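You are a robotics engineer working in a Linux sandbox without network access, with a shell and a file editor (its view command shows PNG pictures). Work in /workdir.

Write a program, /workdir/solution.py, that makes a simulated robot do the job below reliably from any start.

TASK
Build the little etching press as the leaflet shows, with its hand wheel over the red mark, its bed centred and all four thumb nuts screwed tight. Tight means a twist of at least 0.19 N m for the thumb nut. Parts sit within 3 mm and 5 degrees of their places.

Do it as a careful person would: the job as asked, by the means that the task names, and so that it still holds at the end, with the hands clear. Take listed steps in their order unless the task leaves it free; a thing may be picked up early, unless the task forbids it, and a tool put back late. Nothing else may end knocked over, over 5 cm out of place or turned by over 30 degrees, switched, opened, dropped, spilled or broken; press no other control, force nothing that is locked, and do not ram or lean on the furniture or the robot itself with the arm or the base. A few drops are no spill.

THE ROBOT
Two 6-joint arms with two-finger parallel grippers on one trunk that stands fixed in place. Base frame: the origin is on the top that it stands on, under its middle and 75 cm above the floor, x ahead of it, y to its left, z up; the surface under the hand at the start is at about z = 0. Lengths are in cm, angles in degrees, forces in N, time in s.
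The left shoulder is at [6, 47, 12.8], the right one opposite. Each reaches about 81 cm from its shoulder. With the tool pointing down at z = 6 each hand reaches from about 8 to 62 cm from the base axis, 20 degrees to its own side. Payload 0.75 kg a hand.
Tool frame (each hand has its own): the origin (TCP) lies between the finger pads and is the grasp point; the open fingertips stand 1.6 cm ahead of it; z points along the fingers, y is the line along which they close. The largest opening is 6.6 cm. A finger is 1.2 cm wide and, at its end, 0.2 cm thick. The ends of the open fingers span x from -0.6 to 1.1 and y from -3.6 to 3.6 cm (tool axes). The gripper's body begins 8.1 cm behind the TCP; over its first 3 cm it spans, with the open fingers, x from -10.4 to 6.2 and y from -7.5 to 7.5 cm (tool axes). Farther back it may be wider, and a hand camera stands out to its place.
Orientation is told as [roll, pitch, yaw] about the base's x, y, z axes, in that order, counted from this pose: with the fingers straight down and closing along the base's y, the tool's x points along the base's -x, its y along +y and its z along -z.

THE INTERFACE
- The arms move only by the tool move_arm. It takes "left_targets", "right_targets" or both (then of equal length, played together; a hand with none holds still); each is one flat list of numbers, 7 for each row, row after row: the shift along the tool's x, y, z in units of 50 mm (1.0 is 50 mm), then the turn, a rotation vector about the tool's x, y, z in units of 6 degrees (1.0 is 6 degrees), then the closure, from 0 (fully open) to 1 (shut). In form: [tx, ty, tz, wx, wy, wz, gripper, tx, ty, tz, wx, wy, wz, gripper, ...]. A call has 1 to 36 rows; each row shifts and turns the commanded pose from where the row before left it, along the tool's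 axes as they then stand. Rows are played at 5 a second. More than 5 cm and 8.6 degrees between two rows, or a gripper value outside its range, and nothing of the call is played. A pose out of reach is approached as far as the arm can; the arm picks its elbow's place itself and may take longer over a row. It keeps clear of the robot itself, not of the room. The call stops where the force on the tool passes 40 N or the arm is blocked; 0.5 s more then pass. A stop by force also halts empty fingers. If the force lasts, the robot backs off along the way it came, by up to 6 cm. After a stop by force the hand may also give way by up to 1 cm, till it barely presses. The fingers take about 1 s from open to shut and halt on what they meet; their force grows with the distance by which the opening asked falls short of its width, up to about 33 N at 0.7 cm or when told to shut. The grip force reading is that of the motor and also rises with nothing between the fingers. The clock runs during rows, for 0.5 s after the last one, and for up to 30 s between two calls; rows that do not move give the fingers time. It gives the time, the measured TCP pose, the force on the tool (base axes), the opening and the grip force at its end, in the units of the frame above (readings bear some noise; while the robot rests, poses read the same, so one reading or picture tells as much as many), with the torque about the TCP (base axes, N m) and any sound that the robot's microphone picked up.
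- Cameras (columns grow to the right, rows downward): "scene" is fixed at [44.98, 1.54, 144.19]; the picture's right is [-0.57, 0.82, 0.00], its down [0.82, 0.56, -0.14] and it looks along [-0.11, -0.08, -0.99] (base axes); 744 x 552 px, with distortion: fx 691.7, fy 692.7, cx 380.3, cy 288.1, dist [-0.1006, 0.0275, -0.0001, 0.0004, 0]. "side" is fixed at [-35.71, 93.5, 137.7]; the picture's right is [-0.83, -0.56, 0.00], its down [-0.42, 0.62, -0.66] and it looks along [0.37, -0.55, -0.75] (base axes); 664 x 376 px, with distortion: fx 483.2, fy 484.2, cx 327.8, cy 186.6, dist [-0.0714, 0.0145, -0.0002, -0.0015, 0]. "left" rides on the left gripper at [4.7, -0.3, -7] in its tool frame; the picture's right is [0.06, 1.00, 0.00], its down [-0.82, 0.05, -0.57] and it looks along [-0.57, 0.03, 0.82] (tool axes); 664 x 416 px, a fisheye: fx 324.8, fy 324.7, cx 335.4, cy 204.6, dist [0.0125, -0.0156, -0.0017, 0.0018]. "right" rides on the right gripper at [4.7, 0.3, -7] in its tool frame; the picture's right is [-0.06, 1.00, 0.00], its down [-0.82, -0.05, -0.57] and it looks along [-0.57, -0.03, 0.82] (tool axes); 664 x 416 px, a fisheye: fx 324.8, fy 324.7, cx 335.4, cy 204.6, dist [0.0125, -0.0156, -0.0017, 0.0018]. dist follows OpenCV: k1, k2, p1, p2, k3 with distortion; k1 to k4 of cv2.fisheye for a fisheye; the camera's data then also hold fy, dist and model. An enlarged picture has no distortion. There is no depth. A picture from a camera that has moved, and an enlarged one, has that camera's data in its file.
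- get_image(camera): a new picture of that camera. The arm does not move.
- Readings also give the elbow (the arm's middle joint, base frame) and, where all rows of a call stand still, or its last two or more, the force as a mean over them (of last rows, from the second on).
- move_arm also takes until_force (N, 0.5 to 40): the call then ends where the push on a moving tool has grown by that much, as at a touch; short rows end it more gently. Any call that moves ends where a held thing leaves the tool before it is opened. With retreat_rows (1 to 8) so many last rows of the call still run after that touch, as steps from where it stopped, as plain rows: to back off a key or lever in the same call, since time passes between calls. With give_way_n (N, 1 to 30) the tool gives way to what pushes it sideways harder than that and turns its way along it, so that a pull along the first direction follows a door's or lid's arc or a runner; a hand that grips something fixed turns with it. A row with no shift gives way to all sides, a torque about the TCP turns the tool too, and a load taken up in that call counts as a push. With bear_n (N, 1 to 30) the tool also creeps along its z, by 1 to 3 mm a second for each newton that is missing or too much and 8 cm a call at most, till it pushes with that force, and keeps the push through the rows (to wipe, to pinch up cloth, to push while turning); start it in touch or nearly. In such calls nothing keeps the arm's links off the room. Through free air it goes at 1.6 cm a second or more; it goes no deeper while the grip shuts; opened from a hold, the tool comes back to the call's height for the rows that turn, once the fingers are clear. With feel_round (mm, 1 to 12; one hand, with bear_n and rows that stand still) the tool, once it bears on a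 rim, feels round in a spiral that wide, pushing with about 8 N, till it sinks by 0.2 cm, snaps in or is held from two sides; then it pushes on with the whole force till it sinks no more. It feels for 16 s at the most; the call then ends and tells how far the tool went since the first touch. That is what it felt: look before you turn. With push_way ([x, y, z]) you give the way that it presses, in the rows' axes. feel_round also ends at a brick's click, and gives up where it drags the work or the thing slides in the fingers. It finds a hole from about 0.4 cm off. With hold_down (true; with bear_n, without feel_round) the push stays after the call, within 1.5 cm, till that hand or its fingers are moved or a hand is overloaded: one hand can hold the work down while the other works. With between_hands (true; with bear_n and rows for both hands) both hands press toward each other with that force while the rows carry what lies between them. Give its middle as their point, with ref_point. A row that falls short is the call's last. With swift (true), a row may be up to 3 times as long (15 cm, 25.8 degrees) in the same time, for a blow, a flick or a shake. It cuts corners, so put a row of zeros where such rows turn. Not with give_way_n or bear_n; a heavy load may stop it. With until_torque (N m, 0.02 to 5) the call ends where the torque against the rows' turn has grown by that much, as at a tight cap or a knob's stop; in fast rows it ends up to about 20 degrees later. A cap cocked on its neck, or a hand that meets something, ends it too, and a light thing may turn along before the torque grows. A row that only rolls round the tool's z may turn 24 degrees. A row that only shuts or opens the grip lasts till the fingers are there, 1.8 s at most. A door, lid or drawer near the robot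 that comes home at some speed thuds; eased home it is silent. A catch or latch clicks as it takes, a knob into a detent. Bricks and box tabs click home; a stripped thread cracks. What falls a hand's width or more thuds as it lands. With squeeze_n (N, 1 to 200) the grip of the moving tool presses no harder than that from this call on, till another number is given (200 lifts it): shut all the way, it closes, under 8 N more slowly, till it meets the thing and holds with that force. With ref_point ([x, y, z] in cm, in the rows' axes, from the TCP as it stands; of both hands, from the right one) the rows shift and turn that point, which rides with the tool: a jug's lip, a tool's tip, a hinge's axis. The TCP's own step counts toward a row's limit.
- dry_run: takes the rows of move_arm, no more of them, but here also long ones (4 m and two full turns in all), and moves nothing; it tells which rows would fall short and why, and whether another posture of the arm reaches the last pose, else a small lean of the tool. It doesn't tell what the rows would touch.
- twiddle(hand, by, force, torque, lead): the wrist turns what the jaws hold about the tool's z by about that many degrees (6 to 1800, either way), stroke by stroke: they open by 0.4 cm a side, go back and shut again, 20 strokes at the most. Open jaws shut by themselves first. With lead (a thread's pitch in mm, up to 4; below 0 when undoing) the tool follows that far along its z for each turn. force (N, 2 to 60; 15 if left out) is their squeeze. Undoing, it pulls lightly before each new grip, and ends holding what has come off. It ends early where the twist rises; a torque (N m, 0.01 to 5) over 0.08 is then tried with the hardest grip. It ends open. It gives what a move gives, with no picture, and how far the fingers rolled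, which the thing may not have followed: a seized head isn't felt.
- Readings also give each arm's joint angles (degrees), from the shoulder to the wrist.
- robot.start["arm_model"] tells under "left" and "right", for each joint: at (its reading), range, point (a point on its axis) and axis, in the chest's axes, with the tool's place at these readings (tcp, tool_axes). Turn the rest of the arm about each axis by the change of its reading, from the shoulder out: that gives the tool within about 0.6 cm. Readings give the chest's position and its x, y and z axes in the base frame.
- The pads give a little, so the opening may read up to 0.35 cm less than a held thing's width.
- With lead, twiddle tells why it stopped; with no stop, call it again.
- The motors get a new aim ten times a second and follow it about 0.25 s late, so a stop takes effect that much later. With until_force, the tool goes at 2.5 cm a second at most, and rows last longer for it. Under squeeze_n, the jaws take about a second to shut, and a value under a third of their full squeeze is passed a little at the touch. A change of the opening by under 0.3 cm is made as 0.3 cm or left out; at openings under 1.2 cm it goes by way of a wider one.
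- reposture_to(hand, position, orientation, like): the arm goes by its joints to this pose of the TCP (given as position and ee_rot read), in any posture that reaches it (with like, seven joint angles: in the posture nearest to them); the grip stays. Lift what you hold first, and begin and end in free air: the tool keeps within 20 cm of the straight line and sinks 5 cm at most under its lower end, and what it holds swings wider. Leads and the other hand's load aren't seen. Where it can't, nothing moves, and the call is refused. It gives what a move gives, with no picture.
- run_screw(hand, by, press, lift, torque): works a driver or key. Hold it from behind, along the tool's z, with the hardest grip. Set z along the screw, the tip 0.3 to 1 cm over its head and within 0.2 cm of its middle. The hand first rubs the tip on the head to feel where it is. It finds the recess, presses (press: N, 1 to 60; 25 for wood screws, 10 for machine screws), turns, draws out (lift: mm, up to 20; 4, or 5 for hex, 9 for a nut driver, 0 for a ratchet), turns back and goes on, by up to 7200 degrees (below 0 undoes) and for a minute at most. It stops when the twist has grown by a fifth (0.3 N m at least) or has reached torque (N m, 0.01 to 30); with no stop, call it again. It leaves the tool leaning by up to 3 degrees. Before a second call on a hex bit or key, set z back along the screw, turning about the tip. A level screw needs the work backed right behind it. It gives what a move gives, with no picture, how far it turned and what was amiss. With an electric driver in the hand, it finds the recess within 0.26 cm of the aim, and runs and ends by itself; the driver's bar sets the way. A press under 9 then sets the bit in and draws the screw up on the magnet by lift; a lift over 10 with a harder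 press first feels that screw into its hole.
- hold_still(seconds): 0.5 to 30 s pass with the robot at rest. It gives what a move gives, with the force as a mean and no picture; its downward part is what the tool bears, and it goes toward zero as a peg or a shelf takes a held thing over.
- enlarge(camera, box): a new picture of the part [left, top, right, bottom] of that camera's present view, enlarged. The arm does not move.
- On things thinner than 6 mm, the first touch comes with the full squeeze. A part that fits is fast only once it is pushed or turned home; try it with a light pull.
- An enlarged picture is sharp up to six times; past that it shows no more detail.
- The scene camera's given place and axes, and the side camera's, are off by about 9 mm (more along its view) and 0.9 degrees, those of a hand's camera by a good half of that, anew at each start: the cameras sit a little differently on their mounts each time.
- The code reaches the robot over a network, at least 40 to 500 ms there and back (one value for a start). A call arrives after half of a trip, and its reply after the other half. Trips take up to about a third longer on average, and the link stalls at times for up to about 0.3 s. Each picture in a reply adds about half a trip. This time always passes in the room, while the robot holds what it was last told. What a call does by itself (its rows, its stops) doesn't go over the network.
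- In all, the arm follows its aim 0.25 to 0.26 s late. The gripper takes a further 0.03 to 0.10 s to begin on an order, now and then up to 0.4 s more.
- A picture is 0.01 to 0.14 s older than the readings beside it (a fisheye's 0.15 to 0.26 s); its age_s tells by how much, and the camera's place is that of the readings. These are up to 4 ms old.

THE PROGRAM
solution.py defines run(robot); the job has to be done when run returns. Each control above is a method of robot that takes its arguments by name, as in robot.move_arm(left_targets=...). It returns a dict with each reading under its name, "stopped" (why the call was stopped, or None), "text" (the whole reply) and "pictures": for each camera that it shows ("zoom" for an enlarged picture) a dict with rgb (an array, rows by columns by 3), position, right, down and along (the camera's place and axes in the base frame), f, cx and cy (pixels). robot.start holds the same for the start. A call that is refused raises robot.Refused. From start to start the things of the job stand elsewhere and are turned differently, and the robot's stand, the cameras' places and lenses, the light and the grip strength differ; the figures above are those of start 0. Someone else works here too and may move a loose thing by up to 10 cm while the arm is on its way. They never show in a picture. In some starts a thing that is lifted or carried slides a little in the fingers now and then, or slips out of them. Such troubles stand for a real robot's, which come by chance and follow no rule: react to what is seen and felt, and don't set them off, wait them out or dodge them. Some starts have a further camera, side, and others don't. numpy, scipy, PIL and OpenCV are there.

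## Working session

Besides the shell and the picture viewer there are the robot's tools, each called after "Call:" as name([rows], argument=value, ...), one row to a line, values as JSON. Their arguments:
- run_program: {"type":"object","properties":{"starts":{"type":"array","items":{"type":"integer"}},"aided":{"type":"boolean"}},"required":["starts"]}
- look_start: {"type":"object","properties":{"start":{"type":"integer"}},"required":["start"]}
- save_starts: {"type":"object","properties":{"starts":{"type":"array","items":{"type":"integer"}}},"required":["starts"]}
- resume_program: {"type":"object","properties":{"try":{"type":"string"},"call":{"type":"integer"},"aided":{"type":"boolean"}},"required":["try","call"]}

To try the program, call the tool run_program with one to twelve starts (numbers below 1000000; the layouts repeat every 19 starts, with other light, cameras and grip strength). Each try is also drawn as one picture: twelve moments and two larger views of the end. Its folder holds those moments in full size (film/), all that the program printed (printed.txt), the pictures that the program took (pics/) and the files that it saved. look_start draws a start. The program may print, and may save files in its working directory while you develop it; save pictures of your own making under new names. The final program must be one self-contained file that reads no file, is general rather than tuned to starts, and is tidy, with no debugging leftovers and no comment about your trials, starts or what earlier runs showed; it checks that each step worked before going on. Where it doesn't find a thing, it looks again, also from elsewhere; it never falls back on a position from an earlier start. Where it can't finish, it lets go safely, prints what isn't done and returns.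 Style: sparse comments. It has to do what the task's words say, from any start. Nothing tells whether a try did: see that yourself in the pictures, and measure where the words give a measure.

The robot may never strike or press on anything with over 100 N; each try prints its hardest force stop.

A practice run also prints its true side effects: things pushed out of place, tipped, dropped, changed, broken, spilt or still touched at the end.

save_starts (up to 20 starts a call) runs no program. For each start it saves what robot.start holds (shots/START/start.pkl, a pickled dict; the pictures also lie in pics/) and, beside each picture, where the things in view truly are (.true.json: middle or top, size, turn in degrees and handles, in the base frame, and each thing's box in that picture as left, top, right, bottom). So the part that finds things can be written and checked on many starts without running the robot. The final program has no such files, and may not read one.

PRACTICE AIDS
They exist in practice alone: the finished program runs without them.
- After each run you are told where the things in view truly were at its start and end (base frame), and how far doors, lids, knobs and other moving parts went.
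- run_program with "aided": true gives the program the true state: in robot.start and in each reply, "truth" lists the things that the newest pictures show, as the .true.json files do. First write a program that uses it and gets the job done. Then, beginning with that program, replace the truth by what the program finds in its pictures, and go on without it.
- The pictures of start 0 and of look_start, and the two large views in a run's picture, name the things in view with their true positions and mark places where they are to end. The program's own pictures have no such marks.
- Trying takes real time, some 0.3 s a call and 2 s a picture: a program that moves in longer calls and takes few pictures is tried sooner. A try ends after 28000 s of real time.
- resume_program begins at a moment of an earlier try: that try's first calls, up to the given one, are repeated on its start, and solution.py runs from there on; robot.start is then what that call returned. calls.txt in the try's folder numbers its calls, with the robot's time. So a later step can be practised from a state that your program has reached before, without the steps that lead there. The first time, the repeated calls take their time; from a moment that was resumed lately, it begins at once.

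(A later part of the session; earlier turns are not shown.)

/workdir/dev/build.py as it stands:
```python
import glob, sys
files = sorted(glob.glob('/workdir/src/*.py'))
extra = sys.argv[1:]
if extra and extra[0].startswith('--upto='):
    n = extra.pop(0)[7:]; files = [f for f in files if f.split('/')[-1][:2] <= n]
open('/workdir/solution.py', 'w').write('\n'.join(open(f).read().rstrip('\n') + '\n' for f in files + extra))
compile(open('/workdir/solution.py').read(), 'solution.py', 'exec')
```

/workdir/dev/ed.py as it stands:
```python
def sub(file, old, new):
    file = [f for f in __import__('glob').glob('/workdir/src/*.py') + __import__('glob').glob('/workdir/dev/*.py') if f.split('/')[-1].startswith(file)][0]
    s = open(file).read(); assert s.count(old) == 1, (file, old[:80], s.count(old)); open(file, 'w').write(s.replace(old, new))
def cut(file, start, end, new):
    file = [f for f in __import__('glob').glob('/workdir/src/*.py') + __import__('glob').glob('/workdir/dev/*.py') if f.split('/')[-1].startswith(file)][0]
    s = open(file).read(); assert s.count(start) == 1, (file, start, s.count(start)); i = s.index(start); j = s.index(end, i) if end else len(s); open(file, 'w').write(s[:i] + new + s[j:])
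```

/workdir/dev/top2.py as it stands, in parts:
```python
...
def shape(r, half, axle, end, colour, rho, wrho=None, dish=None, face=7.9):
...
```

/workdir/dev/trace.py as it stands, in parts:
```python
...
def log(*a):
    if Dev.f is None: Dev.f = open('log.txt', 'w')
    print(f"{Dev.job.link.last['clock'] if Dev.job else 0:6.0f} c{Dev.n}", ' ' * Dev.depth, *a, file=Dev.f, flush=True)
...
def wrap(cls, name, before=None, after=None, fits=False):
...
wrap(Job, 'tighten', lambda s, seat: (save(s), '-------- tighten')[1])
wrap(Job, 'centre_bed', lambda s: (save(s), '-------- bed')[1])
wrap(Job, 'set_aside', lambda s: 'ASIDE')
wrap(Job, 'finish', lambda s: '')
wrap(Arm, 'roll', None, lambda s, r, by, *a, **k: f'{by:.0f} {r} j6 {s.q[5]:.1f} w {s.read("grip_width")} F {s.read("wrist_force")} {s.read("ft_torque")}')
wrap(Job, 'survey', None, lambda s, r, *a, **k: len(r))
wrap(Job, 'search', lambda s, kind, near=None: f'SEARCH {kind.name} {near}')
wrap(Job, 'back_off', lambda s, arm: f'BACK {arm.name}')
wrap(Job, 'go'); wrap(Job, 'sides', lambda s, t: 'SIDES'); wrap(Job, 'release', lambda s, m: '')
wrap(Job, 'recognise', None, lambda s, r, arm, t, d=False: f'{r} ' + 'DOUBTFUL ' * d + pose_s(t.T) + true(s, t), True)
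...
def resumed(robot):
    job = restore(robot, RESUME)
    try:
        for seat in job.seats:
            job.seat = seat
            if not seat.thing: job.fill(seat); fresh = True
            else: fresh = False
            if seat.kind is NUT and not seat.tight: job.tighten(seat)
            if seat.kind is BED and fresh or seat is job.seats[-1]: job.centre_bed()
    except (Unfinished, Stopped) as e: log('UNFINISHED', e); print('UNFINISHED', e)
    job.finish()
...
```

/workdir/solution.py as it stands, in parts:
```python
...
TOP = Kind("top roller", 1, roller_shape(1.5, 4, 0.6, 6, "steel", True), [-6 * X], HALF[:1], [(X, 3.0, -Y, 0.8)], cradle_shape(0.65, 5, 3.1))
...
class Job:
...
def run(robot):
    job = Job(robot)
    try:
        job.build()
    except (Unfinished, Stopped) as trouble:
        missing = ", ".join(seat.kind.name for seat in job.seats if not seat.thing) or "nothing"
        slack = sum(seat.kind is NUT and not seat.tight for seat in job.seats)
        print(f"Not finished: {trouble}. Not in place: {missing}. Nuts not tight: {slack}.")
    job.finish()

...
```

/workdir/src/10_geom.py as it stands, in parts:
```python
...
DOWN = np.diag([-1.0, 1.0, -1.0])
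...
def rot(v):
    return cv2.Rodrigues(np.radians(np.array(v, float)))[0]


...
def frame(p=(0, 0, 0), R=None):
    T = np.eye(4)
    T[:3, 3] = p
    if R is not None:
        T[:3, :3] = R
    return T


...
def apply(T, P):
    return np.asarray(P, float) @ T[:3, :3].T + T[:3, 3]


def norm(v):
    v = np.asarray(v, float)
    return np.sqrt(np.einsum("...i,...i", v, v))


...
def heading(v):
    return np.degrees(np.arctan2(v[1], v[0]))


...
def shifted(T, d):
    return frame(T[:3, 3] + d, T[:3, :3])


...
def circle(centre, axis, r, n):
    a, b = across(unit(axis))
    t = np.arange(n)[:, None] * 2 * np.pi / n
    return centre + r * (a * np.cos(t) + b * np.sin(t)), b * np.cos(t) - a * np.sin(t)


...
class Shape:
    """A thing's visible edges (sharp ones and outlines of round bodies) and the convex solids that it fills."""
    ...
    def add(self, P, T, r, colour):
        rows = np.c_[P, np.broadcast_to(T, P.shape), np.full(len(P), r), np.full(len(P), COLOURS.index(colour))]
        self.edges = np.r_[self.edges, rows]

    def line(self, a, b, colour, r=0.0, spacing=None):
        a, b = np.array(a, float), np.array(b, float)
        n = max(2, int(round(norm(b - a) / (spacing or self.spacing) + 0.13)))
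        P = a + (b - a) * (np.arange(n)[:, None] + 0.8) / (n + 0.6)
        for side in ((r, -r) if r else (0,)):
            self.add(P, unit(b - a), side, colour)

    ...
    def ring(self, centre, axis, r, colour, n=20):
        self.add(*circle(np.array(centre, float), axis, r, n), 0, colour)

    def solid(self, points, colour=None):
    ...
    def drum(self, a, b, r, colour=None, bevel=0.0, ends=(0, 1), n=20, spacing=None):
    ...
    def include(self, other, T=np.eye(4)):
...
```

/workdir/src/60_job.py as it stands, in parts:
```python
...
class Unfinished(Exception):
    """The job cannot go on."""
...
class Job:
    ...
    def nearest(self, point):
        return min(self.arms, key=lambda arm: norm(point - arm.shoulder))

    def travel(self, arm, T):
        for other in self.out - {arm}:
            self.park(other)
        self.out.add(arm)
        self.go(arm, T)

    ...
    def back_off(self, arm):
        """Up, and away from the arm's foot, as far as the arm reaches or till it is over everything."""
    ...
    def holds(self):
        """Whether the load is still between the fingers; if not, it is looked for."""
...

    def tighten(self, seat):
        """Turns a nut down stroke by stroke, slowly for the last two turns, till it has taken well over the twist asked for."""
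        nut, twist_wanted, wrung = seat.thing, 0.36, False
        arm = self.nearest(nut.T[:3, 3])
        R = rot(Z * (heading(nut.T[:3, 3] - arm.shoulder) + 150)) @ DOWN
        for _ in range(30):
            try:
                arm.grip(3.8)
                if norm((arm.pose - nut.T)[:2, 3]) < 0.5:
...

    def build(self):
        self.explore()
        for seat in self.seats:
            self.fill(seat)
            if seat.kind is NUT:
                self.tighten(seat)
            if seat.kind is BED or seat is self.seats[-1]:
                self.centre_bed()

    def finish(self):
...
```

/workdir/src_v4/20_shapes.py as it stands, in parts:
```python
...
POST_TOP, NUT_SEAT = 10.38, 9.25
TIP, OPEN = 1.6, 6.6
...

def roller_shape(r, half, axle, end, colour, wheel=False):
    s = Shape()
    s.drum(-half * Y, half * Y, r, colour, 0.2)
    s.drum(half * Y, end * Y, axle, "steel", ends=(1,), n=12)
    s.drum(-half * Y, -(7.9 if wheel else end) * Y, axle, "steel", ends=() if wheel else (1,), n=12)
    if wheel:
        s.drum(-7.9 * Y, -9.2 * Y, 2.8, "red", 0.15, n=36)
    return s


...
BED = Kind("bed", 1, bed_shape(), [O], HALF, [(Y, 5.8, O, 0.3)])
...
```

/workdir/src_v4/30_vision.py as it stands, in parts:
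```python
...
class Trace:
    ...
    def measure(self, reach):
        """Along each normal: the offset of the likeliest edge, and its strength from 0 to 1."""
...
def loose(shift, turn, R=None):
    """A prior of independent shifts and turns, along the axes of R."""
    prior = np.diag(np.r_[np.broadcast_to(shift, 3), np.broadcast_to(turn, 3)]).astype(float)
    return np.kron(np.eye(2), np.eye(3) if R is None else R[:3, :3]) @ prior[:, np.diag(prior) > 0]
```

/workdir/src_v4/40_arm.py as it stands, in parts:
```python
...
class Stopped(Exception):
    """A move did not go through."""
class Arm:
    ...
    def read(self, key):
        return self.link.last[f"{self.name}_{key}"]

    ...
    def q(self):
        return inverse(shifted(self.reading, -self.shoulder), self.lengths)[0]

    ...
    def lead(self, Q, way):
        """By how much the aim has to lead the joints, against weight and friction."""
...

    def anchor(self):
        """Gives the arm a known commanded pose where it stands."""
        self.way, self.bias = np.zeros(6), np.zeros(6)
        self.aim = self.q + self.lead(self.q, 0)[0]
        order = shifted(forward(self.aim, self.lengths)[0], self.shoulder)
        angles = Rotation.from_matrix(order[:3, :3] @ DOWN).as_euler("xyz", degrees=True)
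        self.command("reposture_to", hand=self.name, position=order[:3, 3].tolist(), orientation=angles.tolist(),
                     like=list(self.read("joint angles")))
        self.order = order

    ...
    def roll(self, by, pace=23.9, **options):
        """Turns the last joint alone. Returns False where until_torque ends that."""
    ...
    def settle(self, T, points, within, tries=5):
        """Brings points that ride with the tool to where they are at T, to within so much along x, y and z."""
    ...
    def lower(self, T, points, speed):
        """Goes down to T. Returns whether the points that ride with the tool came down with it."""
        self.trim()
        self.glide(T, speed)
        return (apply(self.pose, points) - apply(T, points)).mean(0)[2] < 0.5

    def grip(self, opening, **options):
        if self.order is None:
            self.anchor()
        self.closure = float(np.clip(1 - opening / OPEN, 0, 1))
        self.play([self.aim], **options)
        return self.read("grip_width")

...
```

```bash
cd /workdir && cat > /tmp/e1.py <<'EOF'
exec(open('/workdir/dev/ed.py').read())
sub('20_', '''def roller_shape(r, half, axle, end, colour, wheel=False):''', '''def wheel_shape():
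    s, r, rim = Shape(), 2.8, 0.25
    s.solid(np.concatenate([circle(-y * Y, Y, r - inset, 12)[0] for y, inset in ((7.9, 0.18), (8.08, 0), (9.02, 0), (9.2, 0.18))]), "red")
    s.line(-8.15 * Y, -8.95 * Y, "red", r)
    for y, face in ((8.15, 7.9), (8.95, 9.2)):
        s.ring(-face * Y, Y, 2.2, "red", 30)
        for side in (rim, -rim):
            s.add(*circle(-y * Y, Y, r - rim, 36), side, "red")
    return s


def roller_shape(r, half, axle, end, colour, wheel=False):''')
sub('20_', '''    if wheel:
        s.drum(-7.9 * Y, -9.2 * Y, 2.8, "red", 0.15, n=36)
    return s
''', '''    return s.include(wheel_shape()) if wheel else s
''')
sub('40_', '''    def anchor(self):
        """Gives the arm a known commanded pose where it stands."""
        self.way, self.bias = np.zeros(6), np.zeros(6)
        self.aim = self.q + self.lead(self.q, 0)[0]
''', '''    def anchor(self, resting=0.0):
        """Gives the arm a known commanded pose where it stands, with that share of its weight resting on what it holds."""
        self.way, self.bias = np.zeros(6), np.zeros(6)
        self.aim = self.q + (1 - resting) * self.lead(self.q, 0)[0]
''')
cut('60_', '    def tighten(self, seat):', '    def build(self):', '''    def stroke(self, arm, fast, twist_wanted):
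        """Turns the nut between the fingers, bearing down so that the base stays put. Gives the twist that it took, if it came to a stop."""
        reached = 0
        if abs(arm.grip(0) - 2.25) < 0.3:
            arm.anchor(0.55)
            if not (arm.roll(285, until_torque=0.12) if fast else arm.roll(175, 5, until_torque=0.1)):
                arm.anchor(0.55)
                for _ in range(16):
                    arm.roll(3)
                    reached = max(reached, arm.read("ft_torque")[2])
                    if reached > twist_wanted:
                        break
            arm.anchor()
        return reached

    def tighten(self, seat):
        """Turns a nut down stroke by stroke, slowly for the last two turns, till it has taken well over the twist asked for."""
        nut, twist_wanted, reached = seat.thing, 0.37, 0
        arm = self.nearest(nut.T[:3, 3])
        wound_back = heading(nut.T[:3, 3] - arm.shoulder) + 150
        for _ in range(30):
            try:
                arm.grip(3.8)
                if norm((arm.pose - nut.T)[:2, 3]) < 0.5:
                    arm.roll(-150 - arm.q[5])
                else:
                    self.back_off(arm)
                    self.travel(arm, frame(nut.T[:3, 3] + 4 * Z, rot(Z * wound_back) @ DOWN))
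                middle, place = self.measure(arm, nut, loose((0.1, 0.1, 0.2), 1.0))
                height = place[2] - NUT_SEAT
                if reached and height < 0.15:
                    if reached > twist_wanted:
                        seat.tight = True
                        return self.back_off(arm)
                    twist_wanted = max(twist_wanted - 0.02, 0.31)
                to_flats = (heading(nut.T[:3, 0]) - wound_back) % 30 - 15
                T, reached = frame(middle + 1.3 * Z, rot(Z * (wound_back + to_flats)) @ DOWN), 0
                if norm((arm.pose - T)[:2, 3]) > 1 or (arm.pose - T)[2, 3] > 0.6 and not arm.lower(T, [O], 1.5):
                    raise Stopped("the fingers are not round the nut")
                arm.settle(T, [X, -X], (0.09, 0.09, 0.15))
                reached = self.stroke(arm, height > 0.2, twist_wanted)
            except Stopped:
                arm.grip(3.8)
                self.back_off(arm)
        raise Unfinished("a thumb nut would not go tight")

    def centre_bed(self, within):
        """Looks whether the bed is centred, and else slides it there by its near end."""
        space, bed = self.space, next(seat.thing for seat in self.seats if seat.kind is BED)
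        arm, tips = self.nearest(space.B[:3, 3]), [TIP * Z]
        for i in range(6):
            end = space.B @ frame((-8.5, 0, 5.95), DOWN)
            try:
                arm.grip(OPEN)
                self.travel(arm, shifted(end, 8 * Z))
                middle, place = self.measure(arm, bed, loose((0.5, 0.06, 0.05), 0.5, space.B))
                if abs(place[0]) < min(within + 0.02 * i, 0.22):
                    return
                end = shifted(end, middle - apply(space.B, (0, 0, place[2])))
                arm.lower(shifted(end, 1.3 * Z), tips, 2.0)
                arm.settle(shifted(end, 1.3 * Z), tips, (0.3, 0.12, 0.25))
                if arm.lower(end, tips, 1.0):
                    arm.grip(0)
                    arm.settle(shifted(arm.pose, -place[0] * space.B[:3, 0]), tips, (0.06, 0.3, 0.3))
            except Stopped:
                pass
            arm.grip(OPEN)
            self.back_off(arm)
        raise Unfinished("the bed is not centred")

''')
sub('60_', '''            if seat.kind is BED or seat is self.seats[-1]:
                self.centre_bed()
''', '''            if seat.kind is BED:
                self.centre_bed(0.12)
        self.centre_bed(0.2)
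''')
sub('trace', "wrap(Job, 'centre_bed', lambda s: (save", "wrap(Job, 'centre_bed', lambda s, w: (save")
sub('trace', '''            if seat.kind is BED and fresh or seat is job.seats[-1]: job.centre_bed()
''', '''            if seat.kind is BED and fresh: job.centre_bed(.12)
        job.centre_bed(.2)
''')
sub('trace', "wrap(Job, 'survey',", "wrap(Arm, 'anchor', None, lambda s, r, *a: f'{a} F {s.read(\"wrist_force\")} {s.read(\"ft_torque\")}')\nwrap(Job, 'survey',")
EOF
python3 /tmp/e1.py && python3 dev/build.py dev/trace.py && cat src/30_vision.py | sed -n 95,243p; grep -n "roll -> 175" runs/020_start2*/log.txt | cut -c1-160 | head -20
```

```text
    def sample(self, uv):
        uv = np.asarray(uv, np.float32)
        return cv2.remap(self.smooth(), uv[..., 0], uv[..., 1], cv2.INTER_LINEAR, borderMode=cv2.BORDER_REPLICATE)

    @functools.lru_cache(14)
    def edge_maps(self, colour):
        """For eight directions, how near an edge of that colour is, in cells of 1, 2, 4 ... 32 pixels."""
        cos, sin, power = slopes(tone(self.smooth()))
        weight = power / (power + (2.5 + 2 * np.sqrt(np.median(power[::3, ::3]))) ** 2)
        weight *= 25 + 230 * cv2.dilate(likeness(self.smooth(), colour), np.ones((5, 5)))
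        cos, sin = cos / (power + 1e-6), sin / (power + 1e-6)
        layers = [(weight * ramp(cv2.addWeighted(cos, np.cos(a), sin, np.sin(a), 0), 0.55, 0.9)).astype(np.uint8)
                  for a in np.arange(8) * np.pi / 4]
        levels, cell = [], np.ones((2, 2))
        for level in range(6):
            levels.append(np.array([cv2.GaussianBlur(cv2.dilate(m, cell) if level else m, (0, 0), 0.9) for m in layers]))
            layers = [cv2.dilate(m, cell, anchor=(0, 0))[::2, ::2] for m in layers]
        return levels


class Trace:
    """The edges of a shape that one view shows, and how they move in the picture with the shape's pose and swell."""

    def __init__(self, view, shape, T, pivot, others, swell=0.0):
        eye = apply(inv(T), view.T[:3, 3])
        P, tangent, colour = shape.outline(eye)
        keep = np.flatnonzero(view.sees(apply(T, P), others))
        beyond = P + 0.3 * unit(P - eye) * (shape.edges[:, 6:7] != 0)
        keep = keep[~shape.hides(eye, beyond[keep])]
        P, tangent = apply(T, (P + swell * (P - shape.edges[:, :3]))[keep]), tangent[keep] @ T[:3, :3].T
        uv = view.project(P)
        G = np.stack([view.project(P + 1e-3 * a) - uv for a in (X, Y, Z)], -1) / 1e-3
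        along = np.einsum("nij,nj->ni", G, tangent)
        scale = norm(G.reshape(-1, 6))
        clear = np.flatnonzero(norm(along) > 0.12 * scale)
        if len(clear):    # edges that fall together in the picture count once
            cell = np.floor(uv[clear] / (0.5 * shape.spacing * scale.mean())).astype(int)
            way = np.floor(np.arctan2(along[clear, 1], along[clear, 0]) * 4 / np.pi).astype(int) % 4
            clear = clear[np.sort(np.unique((cell[:, 0] * 4096 + cell[:, 1]) * 4 + way, return_index=True)[1])]
        self.view, self.index, self.uv, self.colour = view, keep[clear], uv[clear], colour[keep[clear]]
        self.normal = unit(along[clear])[:, ::-1] * [1, -1]
        G, arm, spoke = G[clear], P[clear] - pivot, P[clear] - apply(T, shape.edges[self.index, :3])
        self.J = np.concatenate([G, np.radians(np.cross(arm[:, None], G)), G @ spoke[..., None]], -1)
        self.Jn = np.einsum("ni,nij->nj", self.normal, self.J)

    def support(self, twists, level):
        """How much edge there is under the trace after each of the twists."""
        total, twists = np.zeros(len(twists)), np.c_[twists, np.ones(len(twists))].astype(np.float32)
        way = np.round(np.arctan2(self.normal[:, 1], self.normal[:, 0]) * 8 / np.pi) % 8
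        every = 1 + len(self.uv) // 250
        for colour in np.unique(self.colour):
            maps = self.view.edge_maps(COLOURS[colour])[level]
            i = np.flatnonzero(self.colour == colour)[::every]
            motion = np.dstack([self.J[i], self.uv[i]]) / 2 ** level
            motion[:, 1, -1] += way[i] * maps.shape[1]
            u, v = (np.einsum("ti,in->tn", twists, np.ascontiguousarray(motion[:, k].T, np.float32)) for k in (0, 1))
            total += every / 255 * cv2.remap(maps.reshape(-1, maps.shape[2]), u, v, cv2.INTER_NEAREST).sum(1)
        return total

    def measure(self, reach):
        """Along each normal: the offset of the likeliest edge, and its strength from 0 to 1."""
        t = np.arange(-reach - 3, reach + 4)
        line = self.uv[:, None] + self.normal[:, None] * t[:, None]
        side = self.normal[:, None, ::-1] * [1, -1]
        rgb = self.view.sample(line)
        profile = tone((rgb + self.view.sample(line - 1.5 * side) + self.view.sample(line + 1.5 * side)) / 3)
        match = np.zeros(rgb.shape[:2])
        for colour in np.unique(self.colour):
            match[self.colour == colour] = likeness(rgb[self.colour == colour], COLOURS[colour])
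        slope = norm(profile[:, 2:] - profile[:, :-2]) / 2
        before, here, after = slope[:, 1:-3], slope[:, 2:-2], slope[:, 3:-1]
        strength = here ** 2 / (here ** 2 + 2.5 ** 2) * (0.1 + 0.9 * np.maximum(match[:, :-6], match[:, 6:]))
        strength *= (here >= before) & (here > after)
        rank = strength * (1 + 0.12 * np.log(here + 1)) * np.exp(-(t[3:-3] / reach) ** 2)
        i, j = np.arange(len(rank)), rank.argmax(1)
        curve = np.minimum(before[i, j] - 2 * here[i, j] + after[i, j], -1e-6)
        return t[3:-3][j] + np.clip(0.5 * (before[i, j] - after[i, j]) / curve, -0.5, 0.5), strength[i, j]


class Fit:
    """Lays a shape's edges on those in the views. The columns of prior are the twists about pivot by which T may be off."""

    SWELL = 0.04    # round bodies look thicker or thinner by their facets and by what they mirror

    def __init__(self, views, shape, T, prior, pivot=None, others=(), search=True):
        self.views, self.shape, self.others = views, shape, others
        self.pivot = T[:3, 3].copy() if pivot is None else pivot
        if shape.spin:
            prior = np.c_[prior, shape.spin * np.r_[np.radians(np.cross(T[:3, 2], self.pivot - T[:3, 3])), T[:3, 2]]]
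        self.start, self.prior = T, block_diag(prior, self.SWELL)
        self.x = np.zeros(self.prior.shape[1])
        self.T, self.score, self.count = T, 0.0, 0
        self.cov = prior @ prior.T
        if search:
            self.search()
        self.refine()

    def traces(self):
        d = self.prior @ self.x
        self.T = twist(d, self.pivot) @ self.start
        found = [Trace(view, self.shape, self.T, self.pivot + d[:3], self.others, d[6]) for view in self.views]
        return [trace for trace in found if len(trace.uv) > 3]

    def search(self):
        spread = np.eye(len(self.x))
        for _ in range(2):
            traces = self.traces()
            if not traces:
                return
            count = sum(len(trace.uv) for trace in traces)
            crowd = self.x + 1.3 * RNG.normal(size=(1500, len(self.x))) @ spread.T
            crowd[0] = self.x
            blur = [np.sqrt(np.mean(np.sum((trace.Jn @ self.prior @ spread) ** 2, 1))) for trace in traces]
            stiff = sum((trace.Jn @ self.prior).T @ (trace.Jn @ self.prior) / b ** 2 for trace, b in zip(traces, blur)) / count
            for share in (0.3, 0.15, 0.08, 0.04, 0.04):
                levels = [int(np.clip(np.round(np.log2(share * b + 1e-9)), 0, 5)) for b in blur]
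                worth = sum(trace.support((crowd - self.x) @ self.prior.T, level) for trace, level in zip(traces, levels))
                worth = worth / count - 0.004 * np.sum(crowd ** 2, 1)
                best = crowd[np.argsort(-worth)[:60]]
                jitter = np.linalg.cholesky(np.linalg.inv(stiff * len(self.x) / share ** 2 + 6 * np.eye(len(self.x))))
                crowd = np.r_[best, np.repeat(best, 10, 0) + RNG.normal(size=(600, len(self.x))) @ jitter.T]
            self.x = best[0]
            spread = 0.25 * spread

    def refine(self):
        for reach, width in ((7, 3.0), (4, 1.5), (3, 0.9), (3, 0.7)):
            traces = self.traces()
            if not traces:
                return
            offset, strength = np.concatenate([trace.measure(reach) for trace in traces], 1)
            J = np.concatenate([trace.Jn for trace in traces]) @ self.prior
            step = np.zeros(len(self.x))
            for _ in range(5):
                weight = 0.4 * strength / (1 + ((offset - J @ step) / width) ** 2) ** 2
                H = J.T @ (weight[:, None] * J) + np.eye(len(step))
                step = np.linalg.solve(H, J.T @ (weight * offset) - self.x)
            self.x = self.x + step
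        self.T = twist(self.prior @ self.x, self.pivot) @ self.start
        self.cov = self.prior[:6] @ np.linalg.inv(H) @ self.prior[:6].T
        self.count = len(offset)
        self.score = float(np.mean(strength * np.exp(-((offset - J @ step) / 1.3) ** 2)))


def loose(shift, turn, R=None):
    """A prior of independent shifts and turns, along the axes of R."""
    prior = np.diag(np.r_[np.broadcast_to(shift, 3), np.broadcast_to(turn, 3)]).astype(float)
    return np.kron(np.eye(2), np.eye(3) if R is None else R[:3, :3]) @ prior[:, np.diag(prior) > 0]

runs/020_start21/log.txt:911:  1091 c760   roll -> 175 True j6 27.1 w 2.39 F [-0.6, -4.2, 0.3] [0.13, 0.09, 0.05]
runs/020_start21/log.txt:919:  1106 c769   roll -> 175 True j6 26.7 w 2.24 F [-2.2, -4.8, -0.6] [-0.03, 0.08, 0.1]
runs/020_start21/log.txt:927:  1122 c777   roll -> 175 False j6 13.9 w 2.24 F [1.1, 0.5, 1.7] [-0.03, 0.06, -0.13]
runs/020_start21/log.txt:1033:  1264 c882   roll -> 175 True j6 26.3 w 2.24 F [3.4, -5.0, 0.7] [0.03, 0.04, 0.06]
runs/020_start21/log.txt:1042:  1280 c891   roll -> 175 True j6 26.4 w 2.24 F [2.2, -5.8, -1.0] [-0.2, -0.01, 0.05]
runs/020_start21/log.txt:1060:  1318 c915   roll -> 175 False j6 -0.9 w 2.24 F [-0.2, 0.6, -0.8] [0.0, 0.03, -0.09]
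runs/020_start21/log.txt:1171:  1452 c1022   roll -> 175 True j6 27.0 w 2.24 F [5.8, 8.1, -0.6] [0.15, -0.25, -0.02]
runs/020_start21/log.txt:1180:  1468 c1032   roll -> 175 True j6 26.9 w 2.24 F [-3.0, -4.2, 0.2] [0.15, 0.11, 0.05]
runs/020_start21/log.txt:1188:  1483 c1041   roll -> 175 True j6 26.8 w 2.24 F [-4.9, -5.1, -0.8] [0.16, 0.04, 0.04]
runs/020_start21/log.txt:1215:  1525 c1074   roll -> 175 False j6 -121.9 w 2.24 F [0.2, 1.2, 0.9] [-0.05, 0.01, -0.27]
runs/020_start21/log.txt:1374:  1746 c1232   roll -> 175 True j6 26.6 w 2.24 F [-0.8, 1.5, 7.5] [0.2, 0.15, 0.1]
runs/020_start21/log.txt:1381:  1760 c1240   roll -> 175 True j6 26.0 w 2.24 F [5.7, -10.4, 0.5] [-0.19, 0.11, 0.03]
runs/020_start21/log.txt:1388:  1775 c1247   roll -> 175 False j6 -25.0 w 2.24 F [-0.6, 1.1, 0.5] [-0.05, -0.03, -0.23]
runs/020_start22/log.txt:923:  1448 c790   roll -> 175 True j6 22.5 w 2.38 F [-1.8, -1.8, -1.0] [0.05, 0.06, 0.05]
runs/020_start22/log.txt:931:  1467 c799   roll -> 175 True j6 22.5 w 2.22 F [0.5, -0.6, 1.6] [-0.04, 0.09, 0.07]
runs/020_start22/log.txt:941:  1489 c810   roll -> 175 True j6 22.0 w 2.22 F [0.8, -0.7, 1.5] [-0.03, 0.04, 0.25]
runs/020_start22/log.txt:949:  1500 c818   roll -> 175 False j6 -142.2 w 2.29 F [0.0, -0.2, -0.4] [-0.07, -0.03, 0.01]
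runs/020_start22/log.txt:1076:  1701 c938   roll -> 175 True j6 23.5 w 2.22 F [3.4, -4.6, -0.7] [-0.07, 0.02, 0.06]
runs/020_start22/log.txt:1092:  1744 c959   roll -> 175 True j6 24.5 w 2.22 F [0.8, -3.9, 5.6] [0.11, 0.13, 0.05]
runs/020_start22/log.txt:1098:  1762 c966   roll -> 175 True j6 24.3 w 2.22 F [1.1, -4.4, 3.3] [0.05, 0.14, 0.15]
```

```bash
cd /workdir && cat > /tmp/e2.py <<'EOF'
exec(open('/workdir/dev/ed.py').read())
sub('60_', "if reached and height < 0.15:", "if reached > 0.27 and height < 0.15:")
sub('60_', "    except (Unfinished, Stopped) as trouble:\n        missing", "    except Exception as trouble:\n        missing")
sub('trace', "wrap(Job, 'finish', lambda s: '')", """wrap(Job, 'finish', lambda s: '')
_build = Job.build
def build(self):
    try: _build(self)
    except Exception: log(traceback.format_exc()); raise
Job.build = build""")
EOF
python3 /tmp/e2.py && python3 dev/build.py dev/trace.py && python3 -c "
import solution as s
print(len(s.TOP.shape.edges), s.TOP.shape.hull.min(0), s.TOP.shape.hull.max(0))"; df -h /workdir | tail -1
```

```text
372 [-2.8 -9.2 -2.8] [2.8 6.  2.8]
/dev/vda        252G   11G   71G  13% /
```

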